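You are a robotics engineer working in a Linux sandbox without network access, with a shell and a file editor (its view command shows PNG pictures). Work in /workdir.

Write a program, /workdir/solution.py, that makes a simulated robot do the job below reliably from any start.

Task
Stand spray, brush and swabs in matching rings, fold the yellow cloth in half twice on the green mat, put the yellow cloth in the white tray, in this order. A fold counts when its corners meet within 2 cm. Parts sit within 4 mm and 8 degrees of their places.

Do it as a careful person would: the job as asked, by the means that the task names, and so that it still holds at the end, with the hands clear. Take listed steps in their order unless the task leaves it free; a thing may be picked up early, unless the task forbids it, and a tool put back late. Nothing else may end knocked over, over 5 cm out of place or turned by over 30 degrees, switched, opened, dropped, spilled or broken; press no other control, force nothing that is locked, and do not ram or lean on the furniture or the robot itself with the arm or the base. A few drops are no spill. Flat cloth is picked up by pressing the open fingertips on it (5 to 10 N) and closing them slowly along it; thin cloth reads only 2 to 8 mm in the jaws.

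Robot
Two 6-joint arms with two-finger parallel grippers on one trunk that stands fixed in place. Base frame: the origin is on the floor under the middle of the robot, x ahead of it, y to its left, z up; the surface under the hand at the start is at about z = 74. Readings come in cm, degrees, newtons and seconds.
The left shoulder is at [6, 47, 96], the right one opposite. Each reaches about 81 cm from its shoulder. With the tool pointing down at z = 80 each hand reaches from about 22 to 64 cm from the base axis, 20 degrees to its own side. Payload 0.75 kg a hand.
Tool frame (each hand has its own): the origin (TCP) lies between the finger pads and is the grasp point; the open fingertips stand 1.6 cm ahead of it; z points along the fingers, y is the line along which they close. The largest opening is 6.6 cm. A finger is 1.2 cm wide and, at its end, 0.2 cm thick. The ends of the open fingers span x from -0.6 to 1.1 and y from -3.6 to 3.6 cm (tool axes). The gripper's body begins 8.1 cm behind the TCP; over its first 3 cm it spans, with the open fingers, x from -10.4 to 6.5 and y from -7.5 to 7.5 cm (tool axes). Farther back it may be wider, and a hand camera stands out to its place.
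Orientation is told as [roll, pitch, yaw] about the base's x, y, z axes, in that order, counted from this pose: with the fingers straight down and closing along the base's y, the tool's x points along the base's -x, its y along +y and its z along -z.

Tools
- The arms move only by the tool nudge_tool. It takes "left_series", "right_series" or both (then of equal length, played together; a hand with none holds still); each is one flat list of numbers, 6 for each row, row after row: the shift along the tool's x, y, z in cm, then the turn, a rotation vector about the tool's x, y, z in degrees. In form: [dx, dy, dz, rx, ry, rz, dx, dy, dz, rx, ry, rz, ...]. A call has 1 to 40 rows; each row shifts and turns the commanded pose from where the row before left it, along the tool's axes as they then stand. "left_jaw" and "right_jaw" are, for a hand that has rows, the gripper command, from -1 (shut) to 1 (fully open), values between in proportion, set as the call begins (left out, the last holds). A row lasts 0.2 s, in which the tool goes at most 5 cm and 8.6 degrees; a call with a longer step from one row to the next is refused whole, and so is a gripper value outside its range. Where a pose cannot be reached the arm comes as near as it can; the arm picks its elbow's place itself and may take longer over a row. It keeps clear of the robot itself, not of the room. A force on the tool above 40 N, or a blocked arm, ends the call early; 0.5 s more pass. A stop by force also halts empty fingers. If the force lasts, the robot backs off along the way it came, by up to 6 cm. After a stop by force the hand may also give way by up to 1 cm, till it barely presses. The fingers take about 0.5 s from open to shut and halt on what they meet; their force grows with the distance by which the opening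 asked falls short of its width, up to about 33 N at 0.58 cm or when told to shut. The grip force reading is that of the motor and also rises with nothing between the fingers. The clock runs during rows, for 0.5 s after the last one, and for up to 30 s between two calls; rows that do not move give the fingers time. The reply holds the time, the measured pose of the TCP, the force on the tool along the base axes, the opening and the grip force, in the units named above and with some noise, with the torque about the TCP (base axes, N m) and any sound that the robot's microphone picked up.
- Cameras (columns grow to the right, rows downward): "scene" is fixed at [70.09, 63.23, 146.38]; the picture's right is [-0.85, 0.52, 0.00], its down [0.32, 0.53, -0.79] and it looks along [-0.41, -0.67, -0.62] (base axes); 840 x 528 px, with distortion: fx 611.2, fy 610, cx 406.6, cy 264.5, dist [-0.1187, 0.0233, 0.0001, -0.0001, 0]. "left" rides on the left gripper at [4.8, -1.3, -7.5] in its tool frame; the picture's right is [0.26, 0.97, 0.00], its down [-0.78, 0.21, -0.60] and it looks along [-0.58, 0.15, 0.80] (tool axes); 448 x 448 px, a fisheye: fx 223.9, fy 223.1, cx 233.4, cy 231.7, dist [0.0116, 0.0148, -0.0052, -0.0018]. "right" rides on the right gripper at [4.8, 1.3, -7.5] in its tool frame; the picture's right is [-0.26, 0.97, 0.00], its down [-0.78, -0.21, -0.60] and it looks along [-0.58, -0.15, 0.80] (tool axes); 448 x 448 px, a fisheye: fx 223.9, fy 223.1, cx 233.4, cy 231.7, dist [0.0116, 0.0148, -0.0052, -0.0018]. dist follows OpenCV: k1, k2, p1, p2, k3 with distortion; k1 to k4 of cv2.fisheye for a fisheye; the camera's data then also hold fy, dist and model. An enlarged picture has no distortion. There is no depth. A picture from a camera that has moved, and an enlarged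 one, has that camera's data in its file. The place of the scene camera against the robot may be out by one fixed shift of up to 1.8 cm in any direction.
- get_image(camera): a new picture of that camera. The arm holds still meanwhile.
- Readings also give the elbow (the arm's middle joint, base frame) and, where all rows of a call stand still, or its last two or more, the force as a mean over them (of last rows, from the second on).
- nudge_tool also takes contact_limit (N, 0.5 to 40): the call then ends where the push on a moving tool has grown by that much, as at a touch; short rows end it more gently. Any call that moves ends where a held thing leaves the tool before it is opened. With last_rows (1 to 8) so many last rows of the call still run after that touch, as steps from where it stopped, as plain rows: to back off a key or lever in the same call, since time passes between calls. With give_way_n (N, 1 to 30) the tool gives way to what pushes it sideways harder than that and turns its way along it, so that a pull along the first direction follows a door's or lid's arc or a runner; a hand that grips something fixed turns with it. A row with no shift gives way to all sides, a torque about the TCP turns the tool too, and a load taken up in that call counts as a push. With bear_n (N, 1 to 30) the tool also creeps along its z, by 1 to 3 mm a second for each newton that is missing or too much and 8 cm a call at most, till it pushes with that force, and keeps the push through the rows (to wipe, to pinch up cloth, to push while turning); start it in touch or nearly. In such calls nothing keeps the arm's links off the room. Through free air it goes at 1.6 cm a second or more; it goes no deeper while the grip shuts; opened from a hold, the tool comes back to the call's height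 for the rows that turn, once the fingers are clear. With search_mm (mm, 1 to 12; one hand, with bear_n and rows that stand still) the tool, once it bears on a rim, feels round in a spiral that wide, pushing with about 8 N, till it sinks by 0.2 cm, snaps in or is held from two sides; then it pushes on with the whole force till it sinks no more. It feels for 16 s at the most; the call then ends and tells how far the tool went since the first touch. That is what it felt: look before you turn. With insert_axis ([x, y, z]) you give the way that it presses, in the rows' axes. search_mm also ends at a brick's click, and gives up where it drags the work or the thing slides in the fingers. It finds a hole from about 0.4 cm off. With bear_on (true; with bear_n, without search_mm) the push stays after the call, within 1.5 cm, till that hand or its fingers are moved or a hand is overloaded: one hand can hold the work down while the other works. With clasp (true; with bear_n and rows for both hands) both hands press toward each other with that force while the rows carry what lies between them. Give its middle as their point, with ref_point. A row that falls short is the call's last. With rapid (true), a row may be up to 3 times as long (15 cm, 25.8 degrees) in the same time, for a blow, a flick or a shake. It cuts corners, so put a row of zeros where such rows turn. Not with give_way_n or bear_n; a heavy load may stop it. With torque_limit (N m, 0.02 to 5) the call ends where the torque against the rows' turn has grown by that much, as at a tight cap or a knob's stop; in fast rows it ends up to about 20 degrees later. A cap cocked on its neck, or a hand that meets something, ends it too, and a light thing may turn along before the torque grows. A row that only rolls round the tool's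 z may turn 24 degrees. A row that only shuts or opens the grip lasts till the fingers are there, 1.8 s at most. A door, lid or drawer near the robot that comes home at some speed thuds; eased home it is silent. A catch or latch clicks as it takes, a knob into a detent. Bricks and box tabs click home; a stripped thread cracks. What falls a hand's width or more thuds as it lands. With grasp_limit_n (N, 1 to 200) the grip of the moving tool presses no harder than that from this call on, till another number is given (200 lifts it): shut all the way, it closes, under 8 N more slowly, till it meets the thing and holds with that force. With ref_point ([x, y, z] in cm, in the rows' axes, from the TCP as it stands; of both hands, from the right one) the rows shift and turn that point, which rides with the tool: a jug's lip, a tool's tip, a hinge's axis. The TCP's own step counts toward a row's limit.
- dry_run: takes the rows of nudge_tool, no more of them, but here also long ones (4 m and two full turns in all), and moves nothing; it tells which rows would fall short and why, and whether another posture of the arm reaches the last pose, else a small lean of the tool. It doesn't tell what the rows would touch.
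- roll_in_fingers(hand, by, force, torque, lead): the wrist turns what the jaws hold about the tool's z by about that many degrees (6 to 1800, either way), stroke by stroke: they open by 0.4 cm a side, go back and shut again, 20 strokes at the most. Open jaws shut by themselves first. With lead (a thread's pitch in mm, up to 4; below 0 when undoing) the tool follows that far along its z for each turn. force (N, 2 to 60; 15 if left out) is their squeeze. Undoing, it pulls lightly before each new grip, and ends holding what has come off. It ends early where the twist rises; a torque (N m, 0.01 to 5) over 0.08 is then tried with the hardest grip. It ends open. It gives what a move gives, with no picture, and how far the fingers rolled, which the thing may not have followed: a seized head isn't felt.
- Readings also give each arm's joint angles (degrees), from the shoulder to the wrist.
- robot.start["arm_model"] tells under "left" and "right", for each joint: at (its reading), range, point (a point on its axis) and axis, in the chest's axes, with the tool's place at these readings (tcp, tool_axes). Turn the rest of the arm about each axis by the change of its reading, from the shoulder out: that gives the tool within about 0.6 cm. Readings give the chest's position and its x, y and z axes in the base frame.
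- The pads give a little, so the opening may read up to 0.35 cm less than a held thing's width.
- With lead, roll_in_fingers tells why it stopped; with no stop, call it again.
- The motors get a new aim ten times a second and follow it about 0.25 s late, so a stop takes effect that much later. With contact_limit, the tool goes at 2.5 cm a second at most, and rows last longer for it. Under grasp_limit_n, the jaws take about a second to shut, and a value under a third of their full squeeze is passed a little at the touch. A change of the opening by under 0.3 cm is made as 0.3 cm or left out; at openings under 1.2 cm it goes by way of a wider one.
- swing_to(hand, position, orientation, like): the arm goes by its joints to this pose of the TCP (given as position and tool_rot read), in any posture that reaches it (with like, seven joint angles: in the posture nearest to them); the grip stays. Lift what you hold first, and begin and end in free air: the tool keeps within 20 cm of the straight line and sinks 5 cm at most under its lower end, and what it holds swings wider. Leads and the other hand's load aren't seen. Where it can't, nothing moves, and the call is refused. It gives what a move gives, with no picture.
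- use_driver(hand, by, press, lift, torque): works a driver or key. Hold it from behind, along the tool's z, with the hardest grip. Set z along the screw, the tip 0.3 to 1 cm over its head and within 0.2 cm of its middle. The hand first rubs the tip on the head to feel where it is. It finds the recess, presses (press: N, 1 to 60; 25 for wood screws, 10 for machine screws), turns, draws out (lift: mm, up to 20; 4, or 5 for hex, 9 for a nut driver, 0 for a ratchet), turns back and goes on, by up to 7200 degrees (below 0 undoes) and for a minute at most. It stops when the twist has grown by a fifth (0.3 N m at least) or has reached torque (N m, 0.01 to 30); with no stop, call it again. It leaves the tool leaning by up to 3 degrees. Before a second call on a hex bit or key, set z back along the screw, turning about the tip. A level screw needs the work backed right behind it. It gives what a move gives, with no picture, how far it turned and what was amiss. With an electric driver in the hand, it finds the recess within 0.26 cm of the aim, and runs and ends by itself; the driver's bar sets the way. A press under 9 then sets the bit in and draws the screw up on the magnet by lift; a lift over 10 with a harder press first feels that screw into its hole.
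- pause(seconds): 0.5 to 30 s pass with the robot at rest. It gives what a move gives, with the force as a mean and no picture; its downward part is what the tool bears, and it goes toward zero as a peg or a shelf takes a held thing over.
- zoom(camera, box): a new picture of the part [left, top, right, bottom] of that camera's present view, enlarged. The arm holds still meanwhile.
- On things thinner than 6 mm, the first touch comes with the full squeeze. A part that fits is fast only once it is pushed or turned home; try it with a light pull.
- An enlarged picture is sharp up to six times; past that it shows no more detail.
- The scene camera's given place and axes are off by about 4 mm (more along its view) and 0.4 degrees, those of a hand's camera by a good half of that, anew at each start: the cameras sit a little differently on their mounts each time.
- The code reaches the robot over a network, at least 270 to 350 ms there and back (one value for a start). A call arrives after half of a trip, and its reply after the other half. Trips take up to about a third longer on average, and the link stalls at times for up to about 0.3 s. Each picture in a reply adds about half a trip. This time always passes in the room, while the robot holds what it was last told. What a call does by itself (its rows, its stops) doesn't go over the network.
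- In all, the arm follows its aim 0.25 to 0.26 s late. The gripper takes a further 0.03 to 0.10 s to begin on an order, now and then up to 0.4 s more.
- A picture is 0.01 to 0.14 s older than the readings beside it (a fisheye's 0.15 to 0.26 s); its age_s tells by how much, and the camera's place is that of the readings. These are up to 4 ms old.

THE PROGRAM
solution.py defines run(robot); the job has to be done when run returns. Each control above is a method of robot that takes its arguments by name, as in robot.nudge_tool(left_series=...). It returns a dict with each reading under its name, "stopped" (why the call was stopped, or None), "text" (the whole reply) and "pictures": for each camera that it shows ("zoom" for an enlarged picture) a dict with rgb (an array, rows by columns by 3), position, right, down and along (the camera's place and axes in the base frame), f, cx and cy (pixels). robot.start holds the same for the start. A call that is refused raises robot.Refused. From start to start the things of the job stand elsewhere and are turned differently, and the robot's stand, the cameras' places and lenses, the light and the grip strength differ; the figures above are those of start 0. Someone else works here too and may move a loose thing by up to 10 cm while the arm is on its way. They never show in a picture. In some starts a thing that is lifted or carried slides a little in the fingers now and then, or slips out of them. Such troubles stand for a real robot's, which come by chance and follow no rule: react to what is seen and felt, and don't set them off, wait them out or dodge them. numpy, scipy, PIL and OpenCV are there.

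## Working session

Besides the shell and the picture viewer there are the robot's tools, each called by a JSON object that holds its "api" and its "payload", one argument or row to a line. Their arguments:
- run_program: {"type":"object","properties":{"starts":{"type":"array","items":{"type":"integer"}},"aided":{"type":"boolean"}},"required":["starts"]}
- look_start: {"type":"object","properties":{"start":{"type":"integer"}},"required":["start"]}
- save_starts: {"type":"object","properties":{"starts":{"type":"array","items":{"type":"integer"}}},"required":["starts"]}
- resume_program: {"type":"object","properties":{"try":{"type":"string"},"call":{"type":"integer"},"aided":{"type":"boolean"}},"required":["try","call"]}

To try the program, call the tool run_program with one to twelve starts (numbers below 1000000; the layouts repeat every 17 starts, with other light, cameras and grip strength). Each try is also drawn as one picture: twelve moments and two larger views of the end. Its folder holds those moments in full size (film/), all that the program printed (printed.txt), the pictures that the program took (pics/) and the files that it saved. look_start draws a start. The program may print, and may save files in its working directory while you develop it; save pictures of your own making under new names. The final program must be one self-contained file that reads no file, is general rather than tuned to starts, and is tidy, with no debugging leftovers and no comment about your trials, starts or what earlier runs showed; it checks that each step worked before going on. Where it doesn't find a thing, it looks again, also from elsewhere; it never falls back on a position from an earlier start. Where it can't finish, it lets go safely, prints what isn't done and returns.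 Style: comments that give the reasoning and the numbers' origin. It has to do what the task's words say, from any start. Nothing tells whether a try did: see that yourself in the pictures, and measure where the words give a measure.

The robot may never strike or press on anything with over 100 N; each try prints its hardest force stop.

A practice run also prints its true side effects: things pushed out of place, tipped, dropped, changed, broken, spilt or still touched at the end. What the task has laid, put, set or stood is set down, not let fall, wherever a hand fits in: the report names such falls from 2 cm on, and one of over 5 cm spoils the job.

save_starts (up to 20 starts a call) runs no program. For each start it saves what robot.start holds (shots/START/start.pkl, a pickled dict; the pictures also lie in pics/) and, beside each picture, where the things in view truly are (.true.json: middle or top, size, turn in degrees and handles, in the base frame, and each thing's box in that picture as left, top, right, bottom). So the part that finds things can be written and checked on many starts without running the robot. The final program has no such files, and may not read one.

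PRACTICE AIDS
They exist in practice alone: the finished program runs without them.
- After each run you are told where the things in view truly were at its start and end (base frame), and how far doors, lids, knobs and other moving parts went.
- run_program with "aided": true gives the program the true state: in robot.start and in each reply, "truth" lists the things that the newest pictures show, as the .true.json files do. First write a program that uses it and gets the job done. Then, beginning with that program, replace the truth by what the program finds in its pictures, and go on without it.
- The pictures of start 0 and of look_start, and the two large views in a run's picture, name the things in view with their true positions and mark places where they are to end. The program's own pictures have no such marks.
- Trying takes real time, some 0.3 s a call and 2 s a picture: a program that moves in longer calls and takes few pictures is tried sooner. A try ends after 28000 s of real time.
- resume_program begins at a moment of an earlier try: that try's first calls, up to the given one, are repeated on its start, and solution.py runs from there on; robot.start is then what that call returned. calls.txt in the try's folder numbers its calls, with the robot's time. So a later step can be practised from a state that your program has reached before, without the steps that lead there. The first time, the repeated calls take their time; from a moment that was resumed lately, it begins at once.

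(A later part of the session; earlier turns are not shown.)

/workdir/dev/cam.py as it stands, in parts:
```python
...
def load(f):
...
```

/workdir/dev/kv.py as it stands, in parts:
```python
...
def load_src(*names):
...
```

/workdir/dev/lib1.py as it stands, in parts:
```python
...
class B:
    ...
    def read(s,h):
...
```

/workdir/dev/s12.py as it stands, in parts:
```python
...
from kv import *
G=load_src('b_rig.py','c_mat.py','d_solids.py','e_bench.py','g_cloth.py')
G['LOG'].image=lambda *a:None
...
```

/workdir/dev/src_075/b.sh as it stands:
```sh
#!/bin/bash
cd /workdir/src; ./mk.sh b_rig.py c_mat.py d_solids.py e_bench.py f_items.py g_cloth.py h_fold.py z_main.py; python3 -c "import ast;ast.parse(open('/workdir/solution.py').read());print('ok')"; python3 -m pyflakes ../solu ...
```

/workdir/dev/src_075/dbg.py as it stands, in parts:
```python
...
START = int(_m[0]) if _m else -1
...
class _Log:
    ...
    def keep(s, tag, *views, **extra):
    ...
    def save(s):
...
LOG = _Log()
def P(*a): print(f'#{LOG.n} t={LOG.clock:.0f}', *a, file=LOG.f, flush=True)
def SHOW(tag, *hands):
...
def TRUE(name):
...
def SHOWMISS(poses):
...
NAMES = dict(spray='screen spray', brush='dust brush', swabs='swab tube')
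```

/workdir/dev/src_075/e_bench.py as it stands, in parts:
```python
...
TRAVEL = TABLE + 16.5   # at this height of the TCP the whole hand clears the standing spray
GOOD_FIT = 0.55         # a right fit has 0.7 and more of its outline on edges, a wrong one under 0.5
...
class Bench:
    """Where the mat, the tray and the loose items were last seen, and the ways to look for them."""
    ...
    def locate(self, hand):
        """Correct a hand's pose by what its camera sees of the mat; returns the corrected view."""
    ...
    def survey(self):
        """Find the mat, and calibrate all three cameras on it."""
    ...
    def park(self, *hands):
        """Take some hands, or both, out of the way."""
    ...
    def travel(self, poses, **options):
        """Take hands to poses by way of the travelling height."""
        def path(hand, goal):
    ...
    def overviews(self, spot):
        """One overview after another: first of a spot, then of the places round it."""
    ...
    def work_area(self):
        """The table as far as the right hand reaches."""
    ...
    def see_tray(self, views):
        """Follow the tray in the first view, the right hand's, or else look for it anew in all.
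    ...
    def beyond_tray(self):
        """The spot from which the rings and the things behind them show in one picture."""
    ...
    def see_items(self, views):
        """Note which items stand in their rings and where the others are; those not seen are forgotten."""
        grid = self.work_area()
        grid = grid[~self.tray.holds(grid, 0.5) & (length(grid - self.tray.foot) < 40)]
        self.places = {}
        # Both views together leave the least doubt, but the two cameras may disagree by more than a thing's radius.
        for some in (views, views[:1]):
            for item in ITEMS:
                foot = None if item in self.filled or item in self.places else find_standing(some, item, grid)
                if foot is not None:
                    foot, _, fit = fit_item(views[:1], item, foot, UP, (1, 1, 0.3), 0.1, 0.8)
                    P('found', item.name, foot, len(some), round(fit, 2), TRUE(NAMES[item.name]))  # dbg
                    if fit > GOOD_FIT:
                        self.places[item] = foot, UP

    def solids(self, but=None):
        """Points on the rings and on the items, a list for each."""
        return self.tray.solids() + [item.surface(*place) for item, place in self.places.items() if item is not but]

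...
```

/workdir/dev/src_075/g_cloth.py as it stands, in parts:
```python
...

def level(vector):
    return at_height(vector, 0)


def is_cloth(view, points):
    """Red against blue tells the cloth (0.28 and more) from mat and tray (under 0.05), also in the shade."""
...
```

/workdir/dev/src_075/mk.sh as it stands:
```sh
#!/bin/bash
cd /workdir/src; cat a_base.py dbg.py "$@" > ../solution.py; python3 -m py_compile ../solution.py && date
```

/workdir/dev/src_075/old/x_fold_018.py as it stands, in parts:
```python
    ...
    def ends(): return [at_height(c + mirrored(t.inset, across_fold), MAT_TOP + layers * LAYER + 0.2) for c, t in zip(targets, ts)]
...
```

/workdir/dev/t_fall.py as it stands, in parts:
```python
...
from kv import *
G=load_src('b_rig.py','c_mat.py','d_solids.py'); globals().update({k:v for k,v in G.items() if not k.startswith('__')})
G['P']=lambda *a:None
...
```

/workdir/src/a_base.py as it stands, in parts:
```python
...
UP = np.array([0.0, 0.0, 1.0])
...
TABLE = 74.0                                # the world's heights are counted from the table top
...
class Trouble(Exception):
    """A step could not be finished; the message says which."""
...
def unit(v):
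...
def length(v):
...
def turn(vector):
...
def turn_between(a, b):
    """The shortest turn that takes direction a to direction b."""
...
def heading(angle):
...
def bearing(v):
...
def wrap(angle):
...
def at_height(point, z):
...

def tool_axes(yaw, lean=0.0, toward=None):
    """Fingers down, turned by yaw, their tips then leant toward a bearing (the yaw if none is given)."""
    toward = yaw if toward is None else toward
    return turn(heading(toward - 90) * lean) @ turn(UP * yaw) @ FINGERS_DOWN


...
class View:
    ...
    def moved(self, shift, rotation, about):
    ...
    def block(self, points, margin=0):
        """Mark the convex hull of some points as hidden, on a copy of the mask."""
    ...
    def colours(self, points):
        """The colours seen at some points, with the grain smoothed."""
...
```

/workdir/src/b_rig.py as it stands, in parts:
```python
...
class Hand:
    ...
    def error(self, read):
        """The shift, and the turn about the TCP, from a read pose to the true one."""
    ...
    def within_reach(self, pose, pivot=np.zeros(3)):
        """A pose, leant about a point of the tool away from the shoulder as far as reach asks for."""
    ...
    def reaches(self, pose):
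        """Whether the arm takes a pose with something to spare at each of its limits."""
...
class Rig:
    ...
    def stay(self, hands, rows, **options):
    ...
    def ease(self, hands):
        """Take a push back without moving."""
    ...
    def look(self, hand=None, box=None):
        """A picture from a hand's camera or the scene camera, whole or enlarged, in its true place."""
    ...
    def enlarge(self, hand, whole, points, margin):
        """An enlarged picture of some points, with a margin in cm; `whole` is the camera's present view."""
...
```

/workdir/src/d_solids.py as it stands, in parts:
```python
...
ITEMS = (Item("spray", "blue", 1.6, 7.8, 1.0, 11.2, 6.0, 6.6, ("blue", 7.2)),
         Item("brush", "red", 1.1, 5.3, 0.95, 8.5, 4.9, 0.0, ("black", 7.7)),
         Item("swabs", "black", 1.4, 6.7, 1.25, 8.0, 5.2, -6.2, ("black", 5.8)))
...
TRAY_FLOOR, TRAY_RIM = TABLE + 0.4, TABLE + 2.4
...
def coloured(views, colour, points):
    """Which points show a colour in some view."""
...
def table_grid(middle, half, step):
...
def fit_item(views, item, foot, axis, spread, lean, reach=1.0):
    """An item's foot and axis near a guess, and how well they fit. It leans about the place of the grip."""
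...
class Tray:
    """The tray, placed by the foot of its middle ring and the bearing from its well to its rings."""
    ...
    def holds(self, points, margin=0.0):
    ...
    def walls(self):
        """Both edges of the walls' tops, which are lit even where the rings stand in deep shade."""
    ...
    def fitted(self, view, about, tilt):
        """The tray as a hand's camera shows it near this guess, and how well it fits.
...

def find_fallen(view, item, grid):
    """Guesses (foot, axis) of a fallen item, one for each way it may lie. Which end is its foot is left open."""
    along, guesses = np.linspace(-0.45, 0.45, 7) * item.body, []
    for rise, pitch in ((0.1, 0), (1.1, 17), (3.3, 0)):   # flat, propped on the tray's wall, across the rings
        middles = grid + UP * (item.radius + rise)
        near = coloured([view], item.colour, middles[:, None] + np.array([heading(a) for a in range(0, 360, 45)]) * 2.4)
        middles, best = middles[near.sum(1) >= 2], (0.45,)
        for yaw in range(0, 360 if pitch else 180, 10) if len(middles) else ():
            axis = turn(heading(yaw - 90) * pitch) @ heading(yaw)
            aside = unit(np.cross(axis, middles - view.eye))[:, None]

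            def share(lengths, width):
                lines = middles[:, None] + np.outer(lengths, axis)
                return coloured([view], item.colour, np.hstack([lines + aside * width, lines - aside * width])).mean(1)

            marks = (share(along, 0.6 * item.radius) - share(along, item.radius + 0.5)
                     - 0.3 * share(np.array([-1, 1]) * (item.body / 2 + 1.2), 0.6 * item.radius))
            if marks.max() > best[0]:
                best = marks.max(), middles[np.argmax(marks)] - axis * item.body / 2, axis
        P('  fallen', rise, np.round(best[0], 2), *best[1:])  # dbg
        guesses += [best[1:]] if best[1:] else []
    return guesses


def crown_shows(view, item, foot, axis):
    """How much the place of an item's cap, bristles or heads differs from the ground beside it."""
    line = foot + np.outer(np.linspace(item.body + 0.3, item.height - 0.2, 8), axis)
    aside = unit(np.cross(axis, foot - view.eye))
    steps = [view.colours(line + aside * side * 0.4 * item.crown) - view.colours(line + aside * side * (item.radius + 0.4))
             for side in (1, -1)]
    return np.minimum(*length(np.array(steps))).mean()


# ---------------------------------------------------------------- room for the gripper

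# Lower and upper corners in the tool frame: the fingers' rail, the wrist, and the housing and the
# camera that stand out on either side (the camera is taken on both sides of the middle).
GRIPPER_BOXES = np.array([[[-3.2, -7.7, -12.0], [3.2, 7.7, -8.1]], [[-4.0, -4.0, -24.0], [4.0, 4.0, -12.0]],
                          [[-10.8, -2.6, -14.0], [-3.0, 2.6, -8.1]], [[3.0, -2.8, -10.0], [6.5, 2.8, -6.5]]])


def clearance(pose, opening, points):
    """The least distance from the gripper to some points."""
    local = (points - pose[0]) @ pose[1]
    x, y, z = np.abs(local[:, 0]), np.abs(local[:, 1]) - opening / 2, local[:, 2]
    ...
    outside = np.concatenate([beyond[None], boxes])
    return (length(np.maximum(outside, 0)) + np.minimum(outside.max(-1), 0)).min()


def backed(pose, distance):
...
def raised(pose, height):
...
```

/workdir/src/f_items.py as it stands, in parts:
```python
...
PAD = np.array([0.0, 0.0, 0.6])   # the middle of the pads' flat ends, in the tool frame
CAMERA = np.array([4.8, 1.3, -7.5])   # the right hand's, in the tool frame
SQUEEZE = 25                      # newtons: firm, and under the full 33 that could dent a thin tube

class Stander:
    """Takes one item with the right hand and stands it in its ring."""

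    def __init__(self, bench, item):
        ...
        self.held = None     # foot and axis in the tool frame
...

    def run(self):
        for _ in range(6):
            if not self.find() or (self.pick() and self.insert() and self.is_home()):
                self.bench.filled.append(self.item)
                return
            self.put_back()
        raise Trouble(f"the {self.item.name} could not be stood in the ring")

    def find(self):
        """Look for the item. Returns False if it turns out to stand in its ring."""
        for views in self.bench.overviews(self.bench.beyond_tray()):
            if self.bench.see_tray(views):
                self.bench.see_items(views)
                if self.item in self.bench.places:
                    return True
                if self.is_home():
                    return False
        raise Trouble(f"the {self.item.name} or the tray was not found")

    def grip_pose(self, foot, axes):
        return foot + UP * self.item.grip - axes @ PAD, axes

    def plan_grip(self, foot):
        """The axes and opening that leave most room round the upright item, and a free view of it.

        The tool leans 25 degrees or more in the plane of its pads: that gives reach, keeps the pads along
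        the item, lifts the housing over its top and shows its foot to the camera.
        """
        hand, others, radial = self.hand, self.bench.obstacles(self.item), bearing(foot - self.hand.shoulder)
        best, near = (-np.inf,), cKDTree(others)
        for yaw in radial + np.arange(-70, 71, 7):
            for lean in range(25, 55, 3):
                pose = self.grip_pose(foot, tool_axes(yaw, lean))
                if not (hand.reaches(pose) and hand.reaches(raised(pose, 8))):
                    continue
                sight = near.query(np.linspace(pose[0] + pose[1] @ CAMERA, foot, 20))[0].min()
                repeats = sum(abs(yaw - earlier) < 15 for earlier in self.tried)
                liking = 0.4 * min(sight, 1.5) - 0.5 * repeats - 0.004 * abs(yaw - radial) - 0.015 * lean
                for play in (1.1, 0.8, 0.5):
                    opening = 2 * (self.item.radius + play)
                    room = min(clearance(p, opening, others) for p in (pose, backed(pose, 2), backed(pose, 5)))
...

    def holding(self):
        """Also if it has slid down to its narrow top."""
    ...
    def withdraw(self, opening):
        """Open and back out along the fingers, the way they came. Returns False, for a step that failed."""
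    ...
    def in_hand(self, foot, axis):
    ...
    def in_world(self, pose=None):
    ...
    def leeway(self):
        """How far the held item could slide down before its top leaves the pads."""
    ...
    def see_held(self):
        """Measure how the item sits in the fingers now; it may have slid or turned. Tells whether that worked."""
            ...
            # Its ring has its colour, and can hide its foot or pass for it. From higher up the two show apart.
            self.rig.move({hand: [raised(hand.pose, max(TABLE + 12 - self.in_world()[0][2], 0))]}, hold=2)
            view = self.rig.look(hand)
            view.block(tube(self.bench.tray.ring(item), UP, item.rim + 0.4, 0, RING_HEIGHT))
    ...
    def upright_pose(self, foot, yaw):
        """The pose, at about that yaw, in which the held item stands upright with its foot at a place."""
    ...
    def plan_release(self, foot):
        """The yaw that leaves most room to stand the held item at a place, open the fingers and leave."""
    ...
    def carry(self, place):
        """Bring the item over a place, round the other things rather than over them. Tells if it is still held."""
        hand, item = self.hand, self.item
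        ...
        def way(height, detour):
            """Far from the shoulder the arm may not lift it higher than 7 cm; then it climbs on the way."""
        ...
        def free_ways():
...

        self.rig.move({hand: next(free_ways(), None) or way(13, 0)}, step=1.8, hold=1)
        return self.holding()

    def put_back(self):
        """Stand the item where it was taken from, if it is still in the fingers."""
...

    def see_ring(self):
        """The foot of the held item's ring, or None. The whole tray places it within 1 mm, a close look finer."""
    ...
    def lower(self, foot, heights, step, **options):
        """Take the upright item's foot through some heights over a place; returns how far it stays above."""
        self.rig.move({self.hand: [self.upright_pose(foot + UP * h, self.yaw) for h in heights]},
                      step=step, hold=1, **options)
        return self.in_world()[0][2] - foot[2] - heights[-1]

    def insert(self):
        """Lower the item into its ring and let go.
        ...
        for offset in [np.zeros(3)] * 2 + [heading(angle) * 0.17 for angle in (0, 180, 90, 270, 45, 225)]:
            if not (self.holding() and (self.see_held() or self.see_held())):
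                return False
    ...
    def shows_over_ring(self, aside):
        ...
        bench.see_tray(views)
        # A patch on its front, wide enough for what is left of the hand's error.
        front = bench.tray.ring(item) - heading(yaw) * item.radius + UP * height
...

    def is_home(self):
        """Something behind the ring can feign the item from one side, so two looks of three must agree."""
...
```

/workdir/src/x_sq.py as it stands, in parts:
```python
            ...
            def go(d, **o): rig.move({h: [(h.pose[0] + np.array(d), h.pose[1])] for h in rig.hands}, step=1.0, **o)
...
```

View /tmp/m.png

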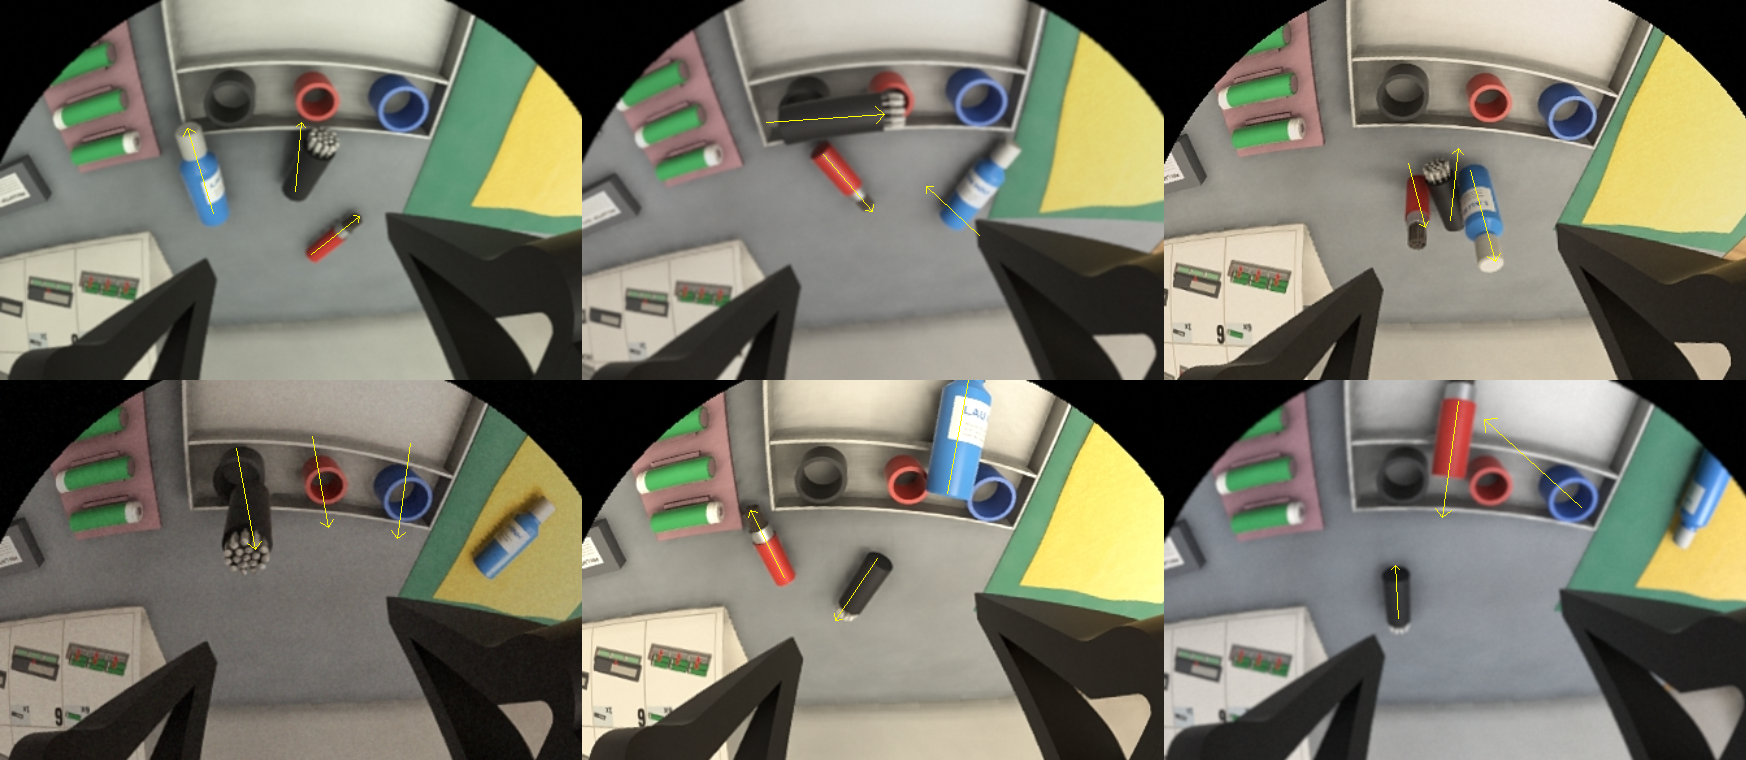

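```bash
cd /workdir/src; cp -r ../src ../dev/src_081; python3 - <<'E'
import sys,re; sys.path.insert(0,'../dev'); from ed import sub
s=open('d_solids.py').read()
a=s.index('def find_fallen'); b=s.index('# ---------------------------------------------------------------- room for the gripper')
s=s[:a]+'''def find_fallen(view, item, grid):
    """Guesses (mark, foot, axis) of a fallen item, one for each way that it may lie; the best first."""
    # The spray's label covers the middle of its body, so the colour is looked for near the ends.
    along, guesses = np.array([-0.45, -0.35, -0.25, -0.15, 0.38, 0.45]) * item.body, []
    beyond = np.array([-item.body / 2 - 1.0, item.height - item.body / 2 - 0.5])
    for rise, pitch in ((0.1, 0), (1.1, 17), (1.1, -17), (3.3, 0)):   # flat, propped on the tray, across the rings
        middles = grid + UP * (item.radius + rise)
        around = np.array([heading(angle) for angle in range(0, 360, 30)]) * 0.35 * item.body
        middles, best = middles[coloured([view], item.colour, middles[:, None] + around).any(1)], (0.55,)
        for yaw in range(0, 360, 10) if len(middles) else ():
            axis = turn(heading(yaw - 90) * pitch) @ heading(yaw)
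            aside = unit(np.cross(axis, middles - view.eye))[:, None]

            def share(lengths, width):
                lines = middles[:, None] + np.outer(lengths, axis)
                return coloured([view], item.colour, np.hstack([lines + aside * width, lines - aside * width])).mean(1)

            inner, outer = 0.7 * item.radius, item.radius + 0.4
            marks = share(along, inner) - share(along, outer) - 0.3 * share(beyond, inner)
            if marks.max() > best[0]:
                middle = middles[marks == marks.max()]
                best = marks.max(), middle[len(middle) // 2] - axis * item.body / 2, axis
        P('  fallen', rise, np.round(best[0], 2), *best[1:])  # dbg
        guesses += [best] if best[1:] else []
    return sorted(guesses, key=lambda guess: -guess[0])


def crown_shows(view, item, foot, axis):
    """How much the place of an item's cap, bristles or heads differs from the ground beside it."""
    line = foot + np.outer(np.linspace(item.body + 0.3, item.height - 0.2, 8), axis)
    aside = unit(np.cross(axis, foot - view.eye))
    steps = [view.colours(line + aside * side * 0.4 * item.crown) - view.colours(line + aside * side * (item.radius + 0.4))
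             for side in (1, -1)]
    return np.minimum(*length(np.array(steps))).mean()


def fit_fallen(view, item, middle):
    """A fallen item near a place in a close view: its foot and axis, and how well they fit."""
    fits = []
    for _, foot, axis in find_fallen(view, item, table_grid(middle, 6, 0.3)):
        foot, axis = max((foot, axis), (foot + axis * item.body, -axis), key=lambda end: crown_shows(view, item, *end))
        fits.append(fit_item([view], item, foot, axis, (0.7, 0.7, 0.7), 8, 0.8))
    return max(fits, key=lambda fitted: fitted[-1], default=(None, None, 0))


'''+s[b:]
open('d_solids.py','w').write(s)
sub('d_solids.py','''    """The least distance from the gripper to some points."""''','''    """The least distance from the gripper to some points, and from its body to the table."""''')
sub('d_solids.py','''    return (length(np.maximum(outside, 0)) + np.minimum(outside.max(-1), 0)).min()
''','''    lowest = pose[0][2] + (GRIPPER_BOXES * pose[1][2]).min(1).sum(1).min()
    return min((length(np.maximum(outside, 0)) + np.minimum(outside.max(-1), 0)).min(), lowest - TABLE)
''')
sub('e_bench.py','''        """Note which items stand in their rings and where the others are; those not seen are forgotten."""
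        grid = self.work_area()
        grid = grid[~self.tray.holds(grid, 0.5) & (length(grid - self.tray.foot) < 40)]
''','''        """Note where the loose items stand, on the table or in the tray's well; those not seen are forgotten."""
        grid = self.work_area()
        grid = grid[length(grid - self.tray.foot) < 40]
        grid = np.r_[grid[~self.tray.holds(grid, 0.5)], table_grid(self.tray.well, 7, 0.4) + UP * (TRAY_FLOOR - TABLE)]
''')
sub('e_bench.py','''    def solids(self, but=None):''','''    def see_fallen(self, view, item):
        """Look for an item that has fallen over, first in a view and then from right above. Tells if it was found."""
        hand, grid = self.right, self.work_area()
        guesses = find_fallen(view, item, grid[length(grid - self.tray.foot) < 40])
        LOG.keep('far', view, item=item.name, thing=LOG.truth.get(NAMES[item.name]))  # dbg
        if not guesses:
            return False
        middle = guesses[0][1] + guesses[0][2] * item.height / 2
        yaw = bearing(middle - hand.shoulder)
        self.travel({hand: hand.within_reach((at_height(middle, TRAVEL) + heading(yaw) * 3, tool_axes(yaw)))})
        views = [self.locate(hand)]
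        self.see_tray(views)
        close = self.rig.enlarge(hand, views[0], [middle], 9)
        foot, axis, fit = fit_fallen(close, item, middle)
        LOG.keep('fallen', close, views[0], item=item.name, middle=middle, thing=LOG.truth.get(NAMES[item.name])); P('FALLEN', item.name, round(fit, 2), foot is not None and (foot + axis * item.height / 2, axis), TRUE(NAMES[item.name]))  # dbg
        if fit > GOOD_FIT:
            self.places[item] = foot, axis
        return fit > GOOD_FIT

    def solids(self, but=None):''')

f='f_items.py'
sub(f,'''

class Stander:''','''

class Slipped(Trouble):
    """The item has left the fingers."""


class Stander:''')
s=open(f).read()
a=s.index('    def run(self):'); b=s.index('    def holding(self):')
s=s[:a]+'''    def run(self):
        spot = self.bench.beyond_tray()
        for _ in range(9):
            try:
                if not self.find(spot):
                    break
                spot, fallen = self.bench.beyond_tray(), self.bench.places[self.item][1][2] < 0.9
                if not self.pick(fallen):
                    continue
                if fallen:
                    self.set_up()
                    spot = (self.bench.tray.well + self.bench.tray.foot) / 2
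                elif self.insert() and self.is_home():
                    break
                self.put_back()
            except Slipped:
                P('SLIPPED')  # dbg
                self.withdraw(2 * self.item.radius + 1.4)
        else:
            raise Trouble(f"the {self.item.name} could not be stood in the ring")
        self.bench.places.pop(self.item, None)
        self.bench.filled.append(self.item)

    def find(self, spot):
        """Look for the item at a spot and round it. Returns False if it turns out to stand in its ring."""
        for count, views in enumerate(self.bench.overviews(spot)):
            if self.bench.see_tray(views):
                self.bench.see_items(views)
                if self.item in self.bench.places:
                    return True
                if count % 2 == 0 and self.is_home():
                    return False
                if self.bench.see_fallen(views[0], self.item):
                    return True
        raise Trouble(f"the {self.item.name} or the tray was not found")

    def grip_pose(self, foot, axis, axes):
        """A lying item is taken 0.3 cm over its axis, or the fingertips would meet the table."""
        return foot + axis * self.item.grip + UP * 0.3 * (1 - axis[2]) - axes @ PAD, axes

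    def obstacles(self):
        return np.r_[self.bench.obstacles(self.item), self.bench.tray.walls()[1]]

    def grips(self, foot, axis, fallen):
        """The ways to grip the item: (liking, yaw, axes).

        The tool leans 25 degrees or more against the item, in the plane of its pads: that gives reach, keeps the
        pads along the item, lifts the housing over its top and shows its foot to the camera. A fallen item is
        taken from its top's side as far as the table allows, since the hand must lean as much to stand it up.
        """
        if fallen:
            for roll, lean, flip in product((0, 10, -10, 20, -20), range(45, 140, 5), (0, 180)):
                axes = turn_between(UP, axis) @ tool_axes(bearing(axis) + roll, lean) @ turn(UP * flip)
                yield -0.02 * abs(roll) - 0.03 * lean, roll + flip, axes
        else:
            radial = bearing(foot - self.hand.shoulder)
            for aside, lean in product(range(-70, 71, 7), range(25, 55, 3)):
                yield -0.004 * abs(aside) - 0.015 * lean, radial + aside, tool_axes(radial + aside, lean)

    def plan_grip(self, foot, axis, fallen):
        """The axes and opening that leave most room round the item, and a free view of it."""
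        hand, others = self.hand, self.obstacles()
        best, near = (-np.inf,), cKDTree(others)
        for liking, yaw, axes in self.grips(foot, axis, fallen):
            pose = self.grip_pose(foot, axis, axes)
            if not (hand.reaches(pose) and hand.reaches(raised(pose, 8))):
                continue
            sight = near.query(np.linspace(pose[0] + axes @ CAMERA, foot, 20))[0].min()
            liking += 0.4 * min(sight, 1.5) - 0.5 * sum(abs(yaw - earlier) < 15 for earlier in self.tried)
            for play in (1.1, 0.8, 0.5):
                opening = 2 * (self.item.radius + play)
                room = min(clearance(p, opening, others) for p in (pose, backed(pose, 2), backed(pose, 5)))
                mark = liking + min(room, 1.2) + 3 * min(room - 0.7, 0) + 0.6 * play   # the hand is 0.5 cm unsure
                if mark > best[0] and room > -0.3:
                    best = mark, yaw, axes, opening
                    P_ = np.round([room, yaw, np.degrees(np.arccos(-axes[:, 2] @ axis)), play, sight], 1)  # dbg
        if len(best) == 1:
            raise Trouble(f"the {self.item.name} is out of reach")
        P('plan', self.item.name, P_)  # dbg
        self.tried.append(best[1])
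        return best[2:]

    def pick(self, fallen):
        """Close in on the item with a fresh look before each step, since it may have been moved."""
        hand, rig, item = self.hand, self.rig, self.item
        foot, axis = self.bench.places[item]
        axes, opening = self.plan_grip(foot, axis, fallen)
        self.bench.travel({hand: backed(self.grip_pose(foot, axis, axes), 9)}, jaws={hand: opening})
        for back, reach in ((3.0, 1.2), (0.0, 0.6), (0.0, 0.6)):
            view = rig.look(hand)
            for solid in self.bench.solids(item):
                if not fallen and length((solid.mean(0) - view.eye)[:2]) < length((foot - view.eye)[:2]):
                    view.block(solid, margin=0.02 * view.f[0])   # it stands in front
            foot, seen, fit = fit_item([view], item, foot, axis, (0.8, 0.8, 0.4), 3 if fallen else 0.5, reach)
            P('see', item.name, foot + seen * item.height / 2 * fallen, seen if fallen else '', round(fit, 2), TRUE(NAMES[item.name]))  # dbg
            if fallen: LOG.keep('pick', view)  # dbg
            if fit < GOOD_FIT:
                return self.withdraw(opening)
            if fallen:
                axis, axes = seen, turn_between(axis, seen) @ axes
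            pose = backed(self.grip_pose(foot, axis, axes), back)
            if length(pose[0] - hand.pose[0]) > 1:
                rig.move({hand: [pose]}, step=1.5, hold=1)
            elif length(pose[0] - hand.pose[0]) > 0.4:
                # A short step gets lost in the joints' friction; coming down anew lands within 1 mm.
                rig.move({hand: [backed(pose, 2), pose]}, step=1.0, hold=1)
        self.held, self.origin = self.in_hand(foot, axis), foot
        rig.stay([hand], 4, jaws={hand: 0}, grasp_limit_n=SQUEEZE)
        SHOW('gripped', hand)  # dbg
        # The pads give, so the opening reads up to 0.35 cm under the item's width.
        return -0.5 < hand.opening - 2 * item.radius < 0.3 or self.withdraw(opening)

    def move(self, poses, step, **options):
        """Lead the hand that holds the item, and feel whether it still does."""
        if self.rig.move({self.hand: poses}, step=step, hold=1, **options):
            self.rig.stay([self.hand], 4)   # the fingers take a moment to shut on what is left
        if not self.holding():
            raise Slipped(f"the {self.item.name} slipped out of the fingers")

'''+s[b:]
open(f,'w').write(s)
sub(f,'''            self.rig.move({hand: [raised(hand.pose, max(TABLE + 12 - self.in_world()[0][2], 0))]}, hold=2)
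''','''            self.move([raised(hand.pose, max(TABLE + 12 - self.in_world()[0][2], 0))], 2.0)
''')
sub(f,''' rather than over them. Tells if it is still held."""''',''' rather than over them."""''')
sub(f,'''        self.rig.move({hand: next(free_ways(), None) or way(13, 0)}, step=1.8, hold=1)
        return self.holding()
''','''        self.move(next(free_ways(), None) or way(13, 0), 1.8)
''')
s=open(f).read()
a=s.index('    def put_back(self):'); b=s.index('    def see_ring(self):')
s=s[:a]+'''    def set_down(self, height):
        """Feel the last of the way down, at 0.3 cm a row, and let go."""
        self.rig.stay([self.hand], int(height / 0.3) + 5, bear_n=3, insert_axis=(-UP @ self.hand.pose[1]).tolist())
        self.rig.ease([self.hand])
        self.withdraw(2 * self.item.radius + 1.4)

    def put_back(self):
        """Stand the item where it was taken from, if it is still in the fingers."""
        if self.holding():
            P('PUT BACK')  # dbg
            self.carry(self.origin)
            height = 1.5 if self.see_held() else 1.5 + self.leeway()   # it may sit lower than is known
            self.lower(self.origin, [height], 0.8)
            self.set_down(height)

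    def set_up(self):
        """Stand an item that was gripped lying in the tray's well, where the hand has room to lean.

        If the grip is too steep for that, it is laid there crosswise, which lets the hand take it better.
        """
        hand, tray, others = self.hand, self.bench.tray, self.obstacles()

        def room(pose):
            reached = hand.reaches(pose) and hand.reaches(raised(pose, 8))
            return clearance(pose, hand.opening + 1.4, others) if reached else -np.inf

        def lying(yaw):
            axis = self.in_world()[1]
            axes = turn(UP * (yaw - bearing(axis))) @ turn_between(axis, level(axis)) @ hand.pose[1]
            return tray.well + UP * self.item.radius - heading(yaw) * self.item.height / 2 - axes @ self.held[0], axes

        pose = max((self.upright_pose(tray.well, tray.yaw + aside) for aside in range(-130, 131, 10)), key=room)
        P('SET UP', round(room(pose), 1), round(bearing(pose[1][:, 1]) - 90), round(np.degrees(np.arccos(-pose[1][2, 2]))))  # dbg
        if room(pose) < 0.8:
            pose = max((lying(tray.yaw + aside) for aside in (90, 70, 110, -90)), key=lambda pose: min(room(pose), 1))
        self.move([raised(hand.pose, 3), hand.within_reach(raised(hand.pose, 8)), hand.within_reach(raised(hand.pose, 16))], 1.5)
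        self.bench.travel({hand: hand.within_reach(raised(pose, 14))}, step=2.0)
        self.move([raised(pose, 8), raised(pose, 1.5)], 1.0)
        SHOW('  over well', hand); SHOWMISS({hand: raised(pose, 1.5)})  # dbg
        self.set_down(1.5)

'''+s[b:]
open(f,'w').write(s)
sub(f,'''        self.rig.move({self.hand: [self.upright_pose(foot + UP * h, self.yaw) for h in heights]},
                      step=step, hold=1, **options)
''','''        self.move([self.upright_pose(foot + UP * height, self.yaw) for height in heights], step, **options)
''')
sub(f,"            if not (self.holding() and (self.see_held() or self.see_held())):","            if not (self.see_held() or self.see_held()):")
s=open(f).read()
a=s.index("        # A patch on its front"); b=s.index('    def is_home(self):')
s=s[:a]+'''        # Its colour must fill its width and end there, give or take 1 cm for what is left of the hand's error.
        sides = np.arange(-4, 4, 0.1)
        line = bench.tray.ring(item) - heading(yaw) * item.radius + np.outer(sides, heading(yaw + 90))
        shares = coloured(views, colour, line[:, None] + np.outer([height - 0.5, height, height + 0.5], UP)).mean(1)
        mark = max(shares[off < -0.3].mean() - shares[(off > 0.3) & (off < 1.2)].mean()
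                   for off in (np.abs(sides - middle) - item.radius for middle in np.arange(-1, 1.1, 0.2)))
        P('RESULT', self.item.name, round(mark, 2), TRUE(NAMES[self.item.name]), TRUE('white tray')); LOG.keep('home', views[0], line=line, item=item.name, thing=LOG.truth.get(NAMES[item.name]))  # dbg
        return mark > 0.4

'''+s[b:]
open(f,'w').write(s)
sub('g_cloth.py','''def level(vector):
    return at_height(vector, 0)


''','')
sub('a_base.py','''def tool_axes(''','''def level(vector):
    return at_height(vector, 0)


def tool_axes(''')
E
cat > x_drop.py <<'E'
V = dict(bias=np.zeros(2))
def run(robot):
    robot = LOG.wrap(robot)
    bench = Bench(robot); rig = bench.rig; rng = np.random.default_rng(START)
    try:
        bench.survey(); bench.park(bench.left)
        for k, item in enumerate(ITEMS):
            s = Stander(bench, item); hand = s.hand
            if k != (START + 1) % 3 and s.find(bench.beyond_tray()) and s.pick(False):
                ring = bench.tray.ring(item); share = rng.uniform(0, 1.0)
                place = s.origin + share * (ring - s.origin); s.yaw = s.plan_release(place)
                rig.move({hand: [raised(hand.pose, 9.5), s.upright_pose(at_height(place, TABLE + 9.5), s.yaw)]}, step=1.8)
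                tilt = turn(hand.pose[1][:, 1] * rng.choice([-1, 1]) * rng.uniform(6, 14))
                rig.move({hand: [(hand.pose[0] + (ring - s.origin) * 0.15, tilt @ hand.pose[1])]}, step=1.2, jaws={hand: 2 * item.radius + 0.3}, hold=4)
                s.held = None; s.tried = []
                rig.move({hand: [raised(hand.pose, 5)]}, hold=3); P('DROPPED', item.name)
            s.run(); P('DONE', item.name, TRUE(NAMES[item.name]))
    except Trouble as trouble:
        P('Trouble', trouble)
    except Exception:
        import traceback; P('Error', traceback.format_exc()[-900:].replace('\n', ' '))
    LOG.save()
E
./mk.sh b_rig.py c_mat.py d_solids.py e_bench.py f_items.py x_drop.py
cd ..; cat > dev/t_up.py <<'E'
import sys,time; sys.path.insert(0,'dev')
from kv import *
G=load_src('b_rig.py','c_mat.py','d_solids.py','e_bench.py','f_items.py'); globals().update({k:v for k,v in G.items() if not k.startswith('__')})
log=[]; G['P']=lambda *a:log.append(a); G['SHOW']=G['SHOWMISS']=lambda *a:None
st=pickle.load(open(sorted(glob.glob('shots/*/start.pkl'))[0],'rb'))
class R: start=st
b=Bench(R); b.tray=Tray(np.array([52,-28,74.4]),0,[ITEMS[0]]); b.travel=lambda *a,**k:None
item=ITEMS[1]
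for p in ([62,-30],[70,-26],[60,-40],[50,-5],list(b.tray.well[:2])):
  row=[]
  for psi in range(0,360,45):
    s=Stander(b,item); axis=heading(psi); foot=np.r_[p,74+item.radius+0.4*(p[0]<45)]-axis*item.height/2; s.move=s.set_down=lambda *a,**k:None
    try: axes,op=s.plan_grip(foot,axis,True)
    except Trouble: row.append('--'); continue
    pl=log[-1][2]; s.hand.pose=s.grip_pose(foot,axis,axes); s.hand.opening=2.2; s.held=s.in_hand(foot,axis); s.set_up(); row.append(f'{psi}:{pl[1]:.0f}/{pl[2]:.0f}/{pl[0]}>{log[-1][1]}/{log[-1][2]}')
  print(p,*row)
s=Stander(b,item); s.plan_grip(b.tray.well,UP,False); print(log[-1])
E
python3 dev/t_up.py
```

```text
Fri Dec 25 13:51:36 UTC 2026
[62, -30] 0:0/95/4.9>-2.1/-260 45:0/95/3.9>-2.1/-40 90:-10/80/1.7>-0.2/-40 135:180/75/2.0>-2.9/-40 180:0/70/1.4>-0.1/-50 225:0/60/1.2>1.2/-40 270:180/45/1.7>3.7/90 315:20/65/3.6>0.7/-50
[70, -26] 0:0/120/4.3>-inf/-130 45:0/120/4.3>-inf/-130 -- 135:160/55/1.1>1.4/90 180:180/50/1.7>2.6/-90 225:180/45/1.8>3.7/-90 270:20/65/3.6>0.7/-50 315:20/110/4.6>-6.9/-40
[60, -40] 0:0/80/4.9>-0.2/-40 45:-10/70/2.4>-0.1/-50 90:180/60/1.1>0.3/90 135:0/65/1.3>0.7/-50 180:0/65/1.5>0.7/-50 225:180/45/1.7>3.7/-90 270:180/45/1.8>3.7/90 315:10/65/4.2>0.7/-50
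[50, -5] 0:20/85/3.3>-0.6/-40 45:0/100/6.7>-2.9/-40 90:-10/90/7.9>-1.2/-250 135:160/50/1.6>2.6/90 180:180/45/1.8>3.7/-90 225:180/60/4.0>0.3/-90 270:180/60/1.3>0.3/90 315:10/65/2.2>0.7/-50
[np.float64(39.199999999999996), np.float64(-27.8)] 0:180/60/1.6>0.3/-90 45:-20/60/1.4>1.3/-230 90:0/50/1.5>2.6/-230 135:180/55/1.7>1.4/-80 180:0/50/1.5>2.6/-230 225:170/55/1.3>1.4/90 270:0/50/1.5>2.6/-230 315:180/55/1.7>1.4/80
('plan', 'brush', array([ 6.6, -5. , 25. ,  1.1,  6.8]))
```

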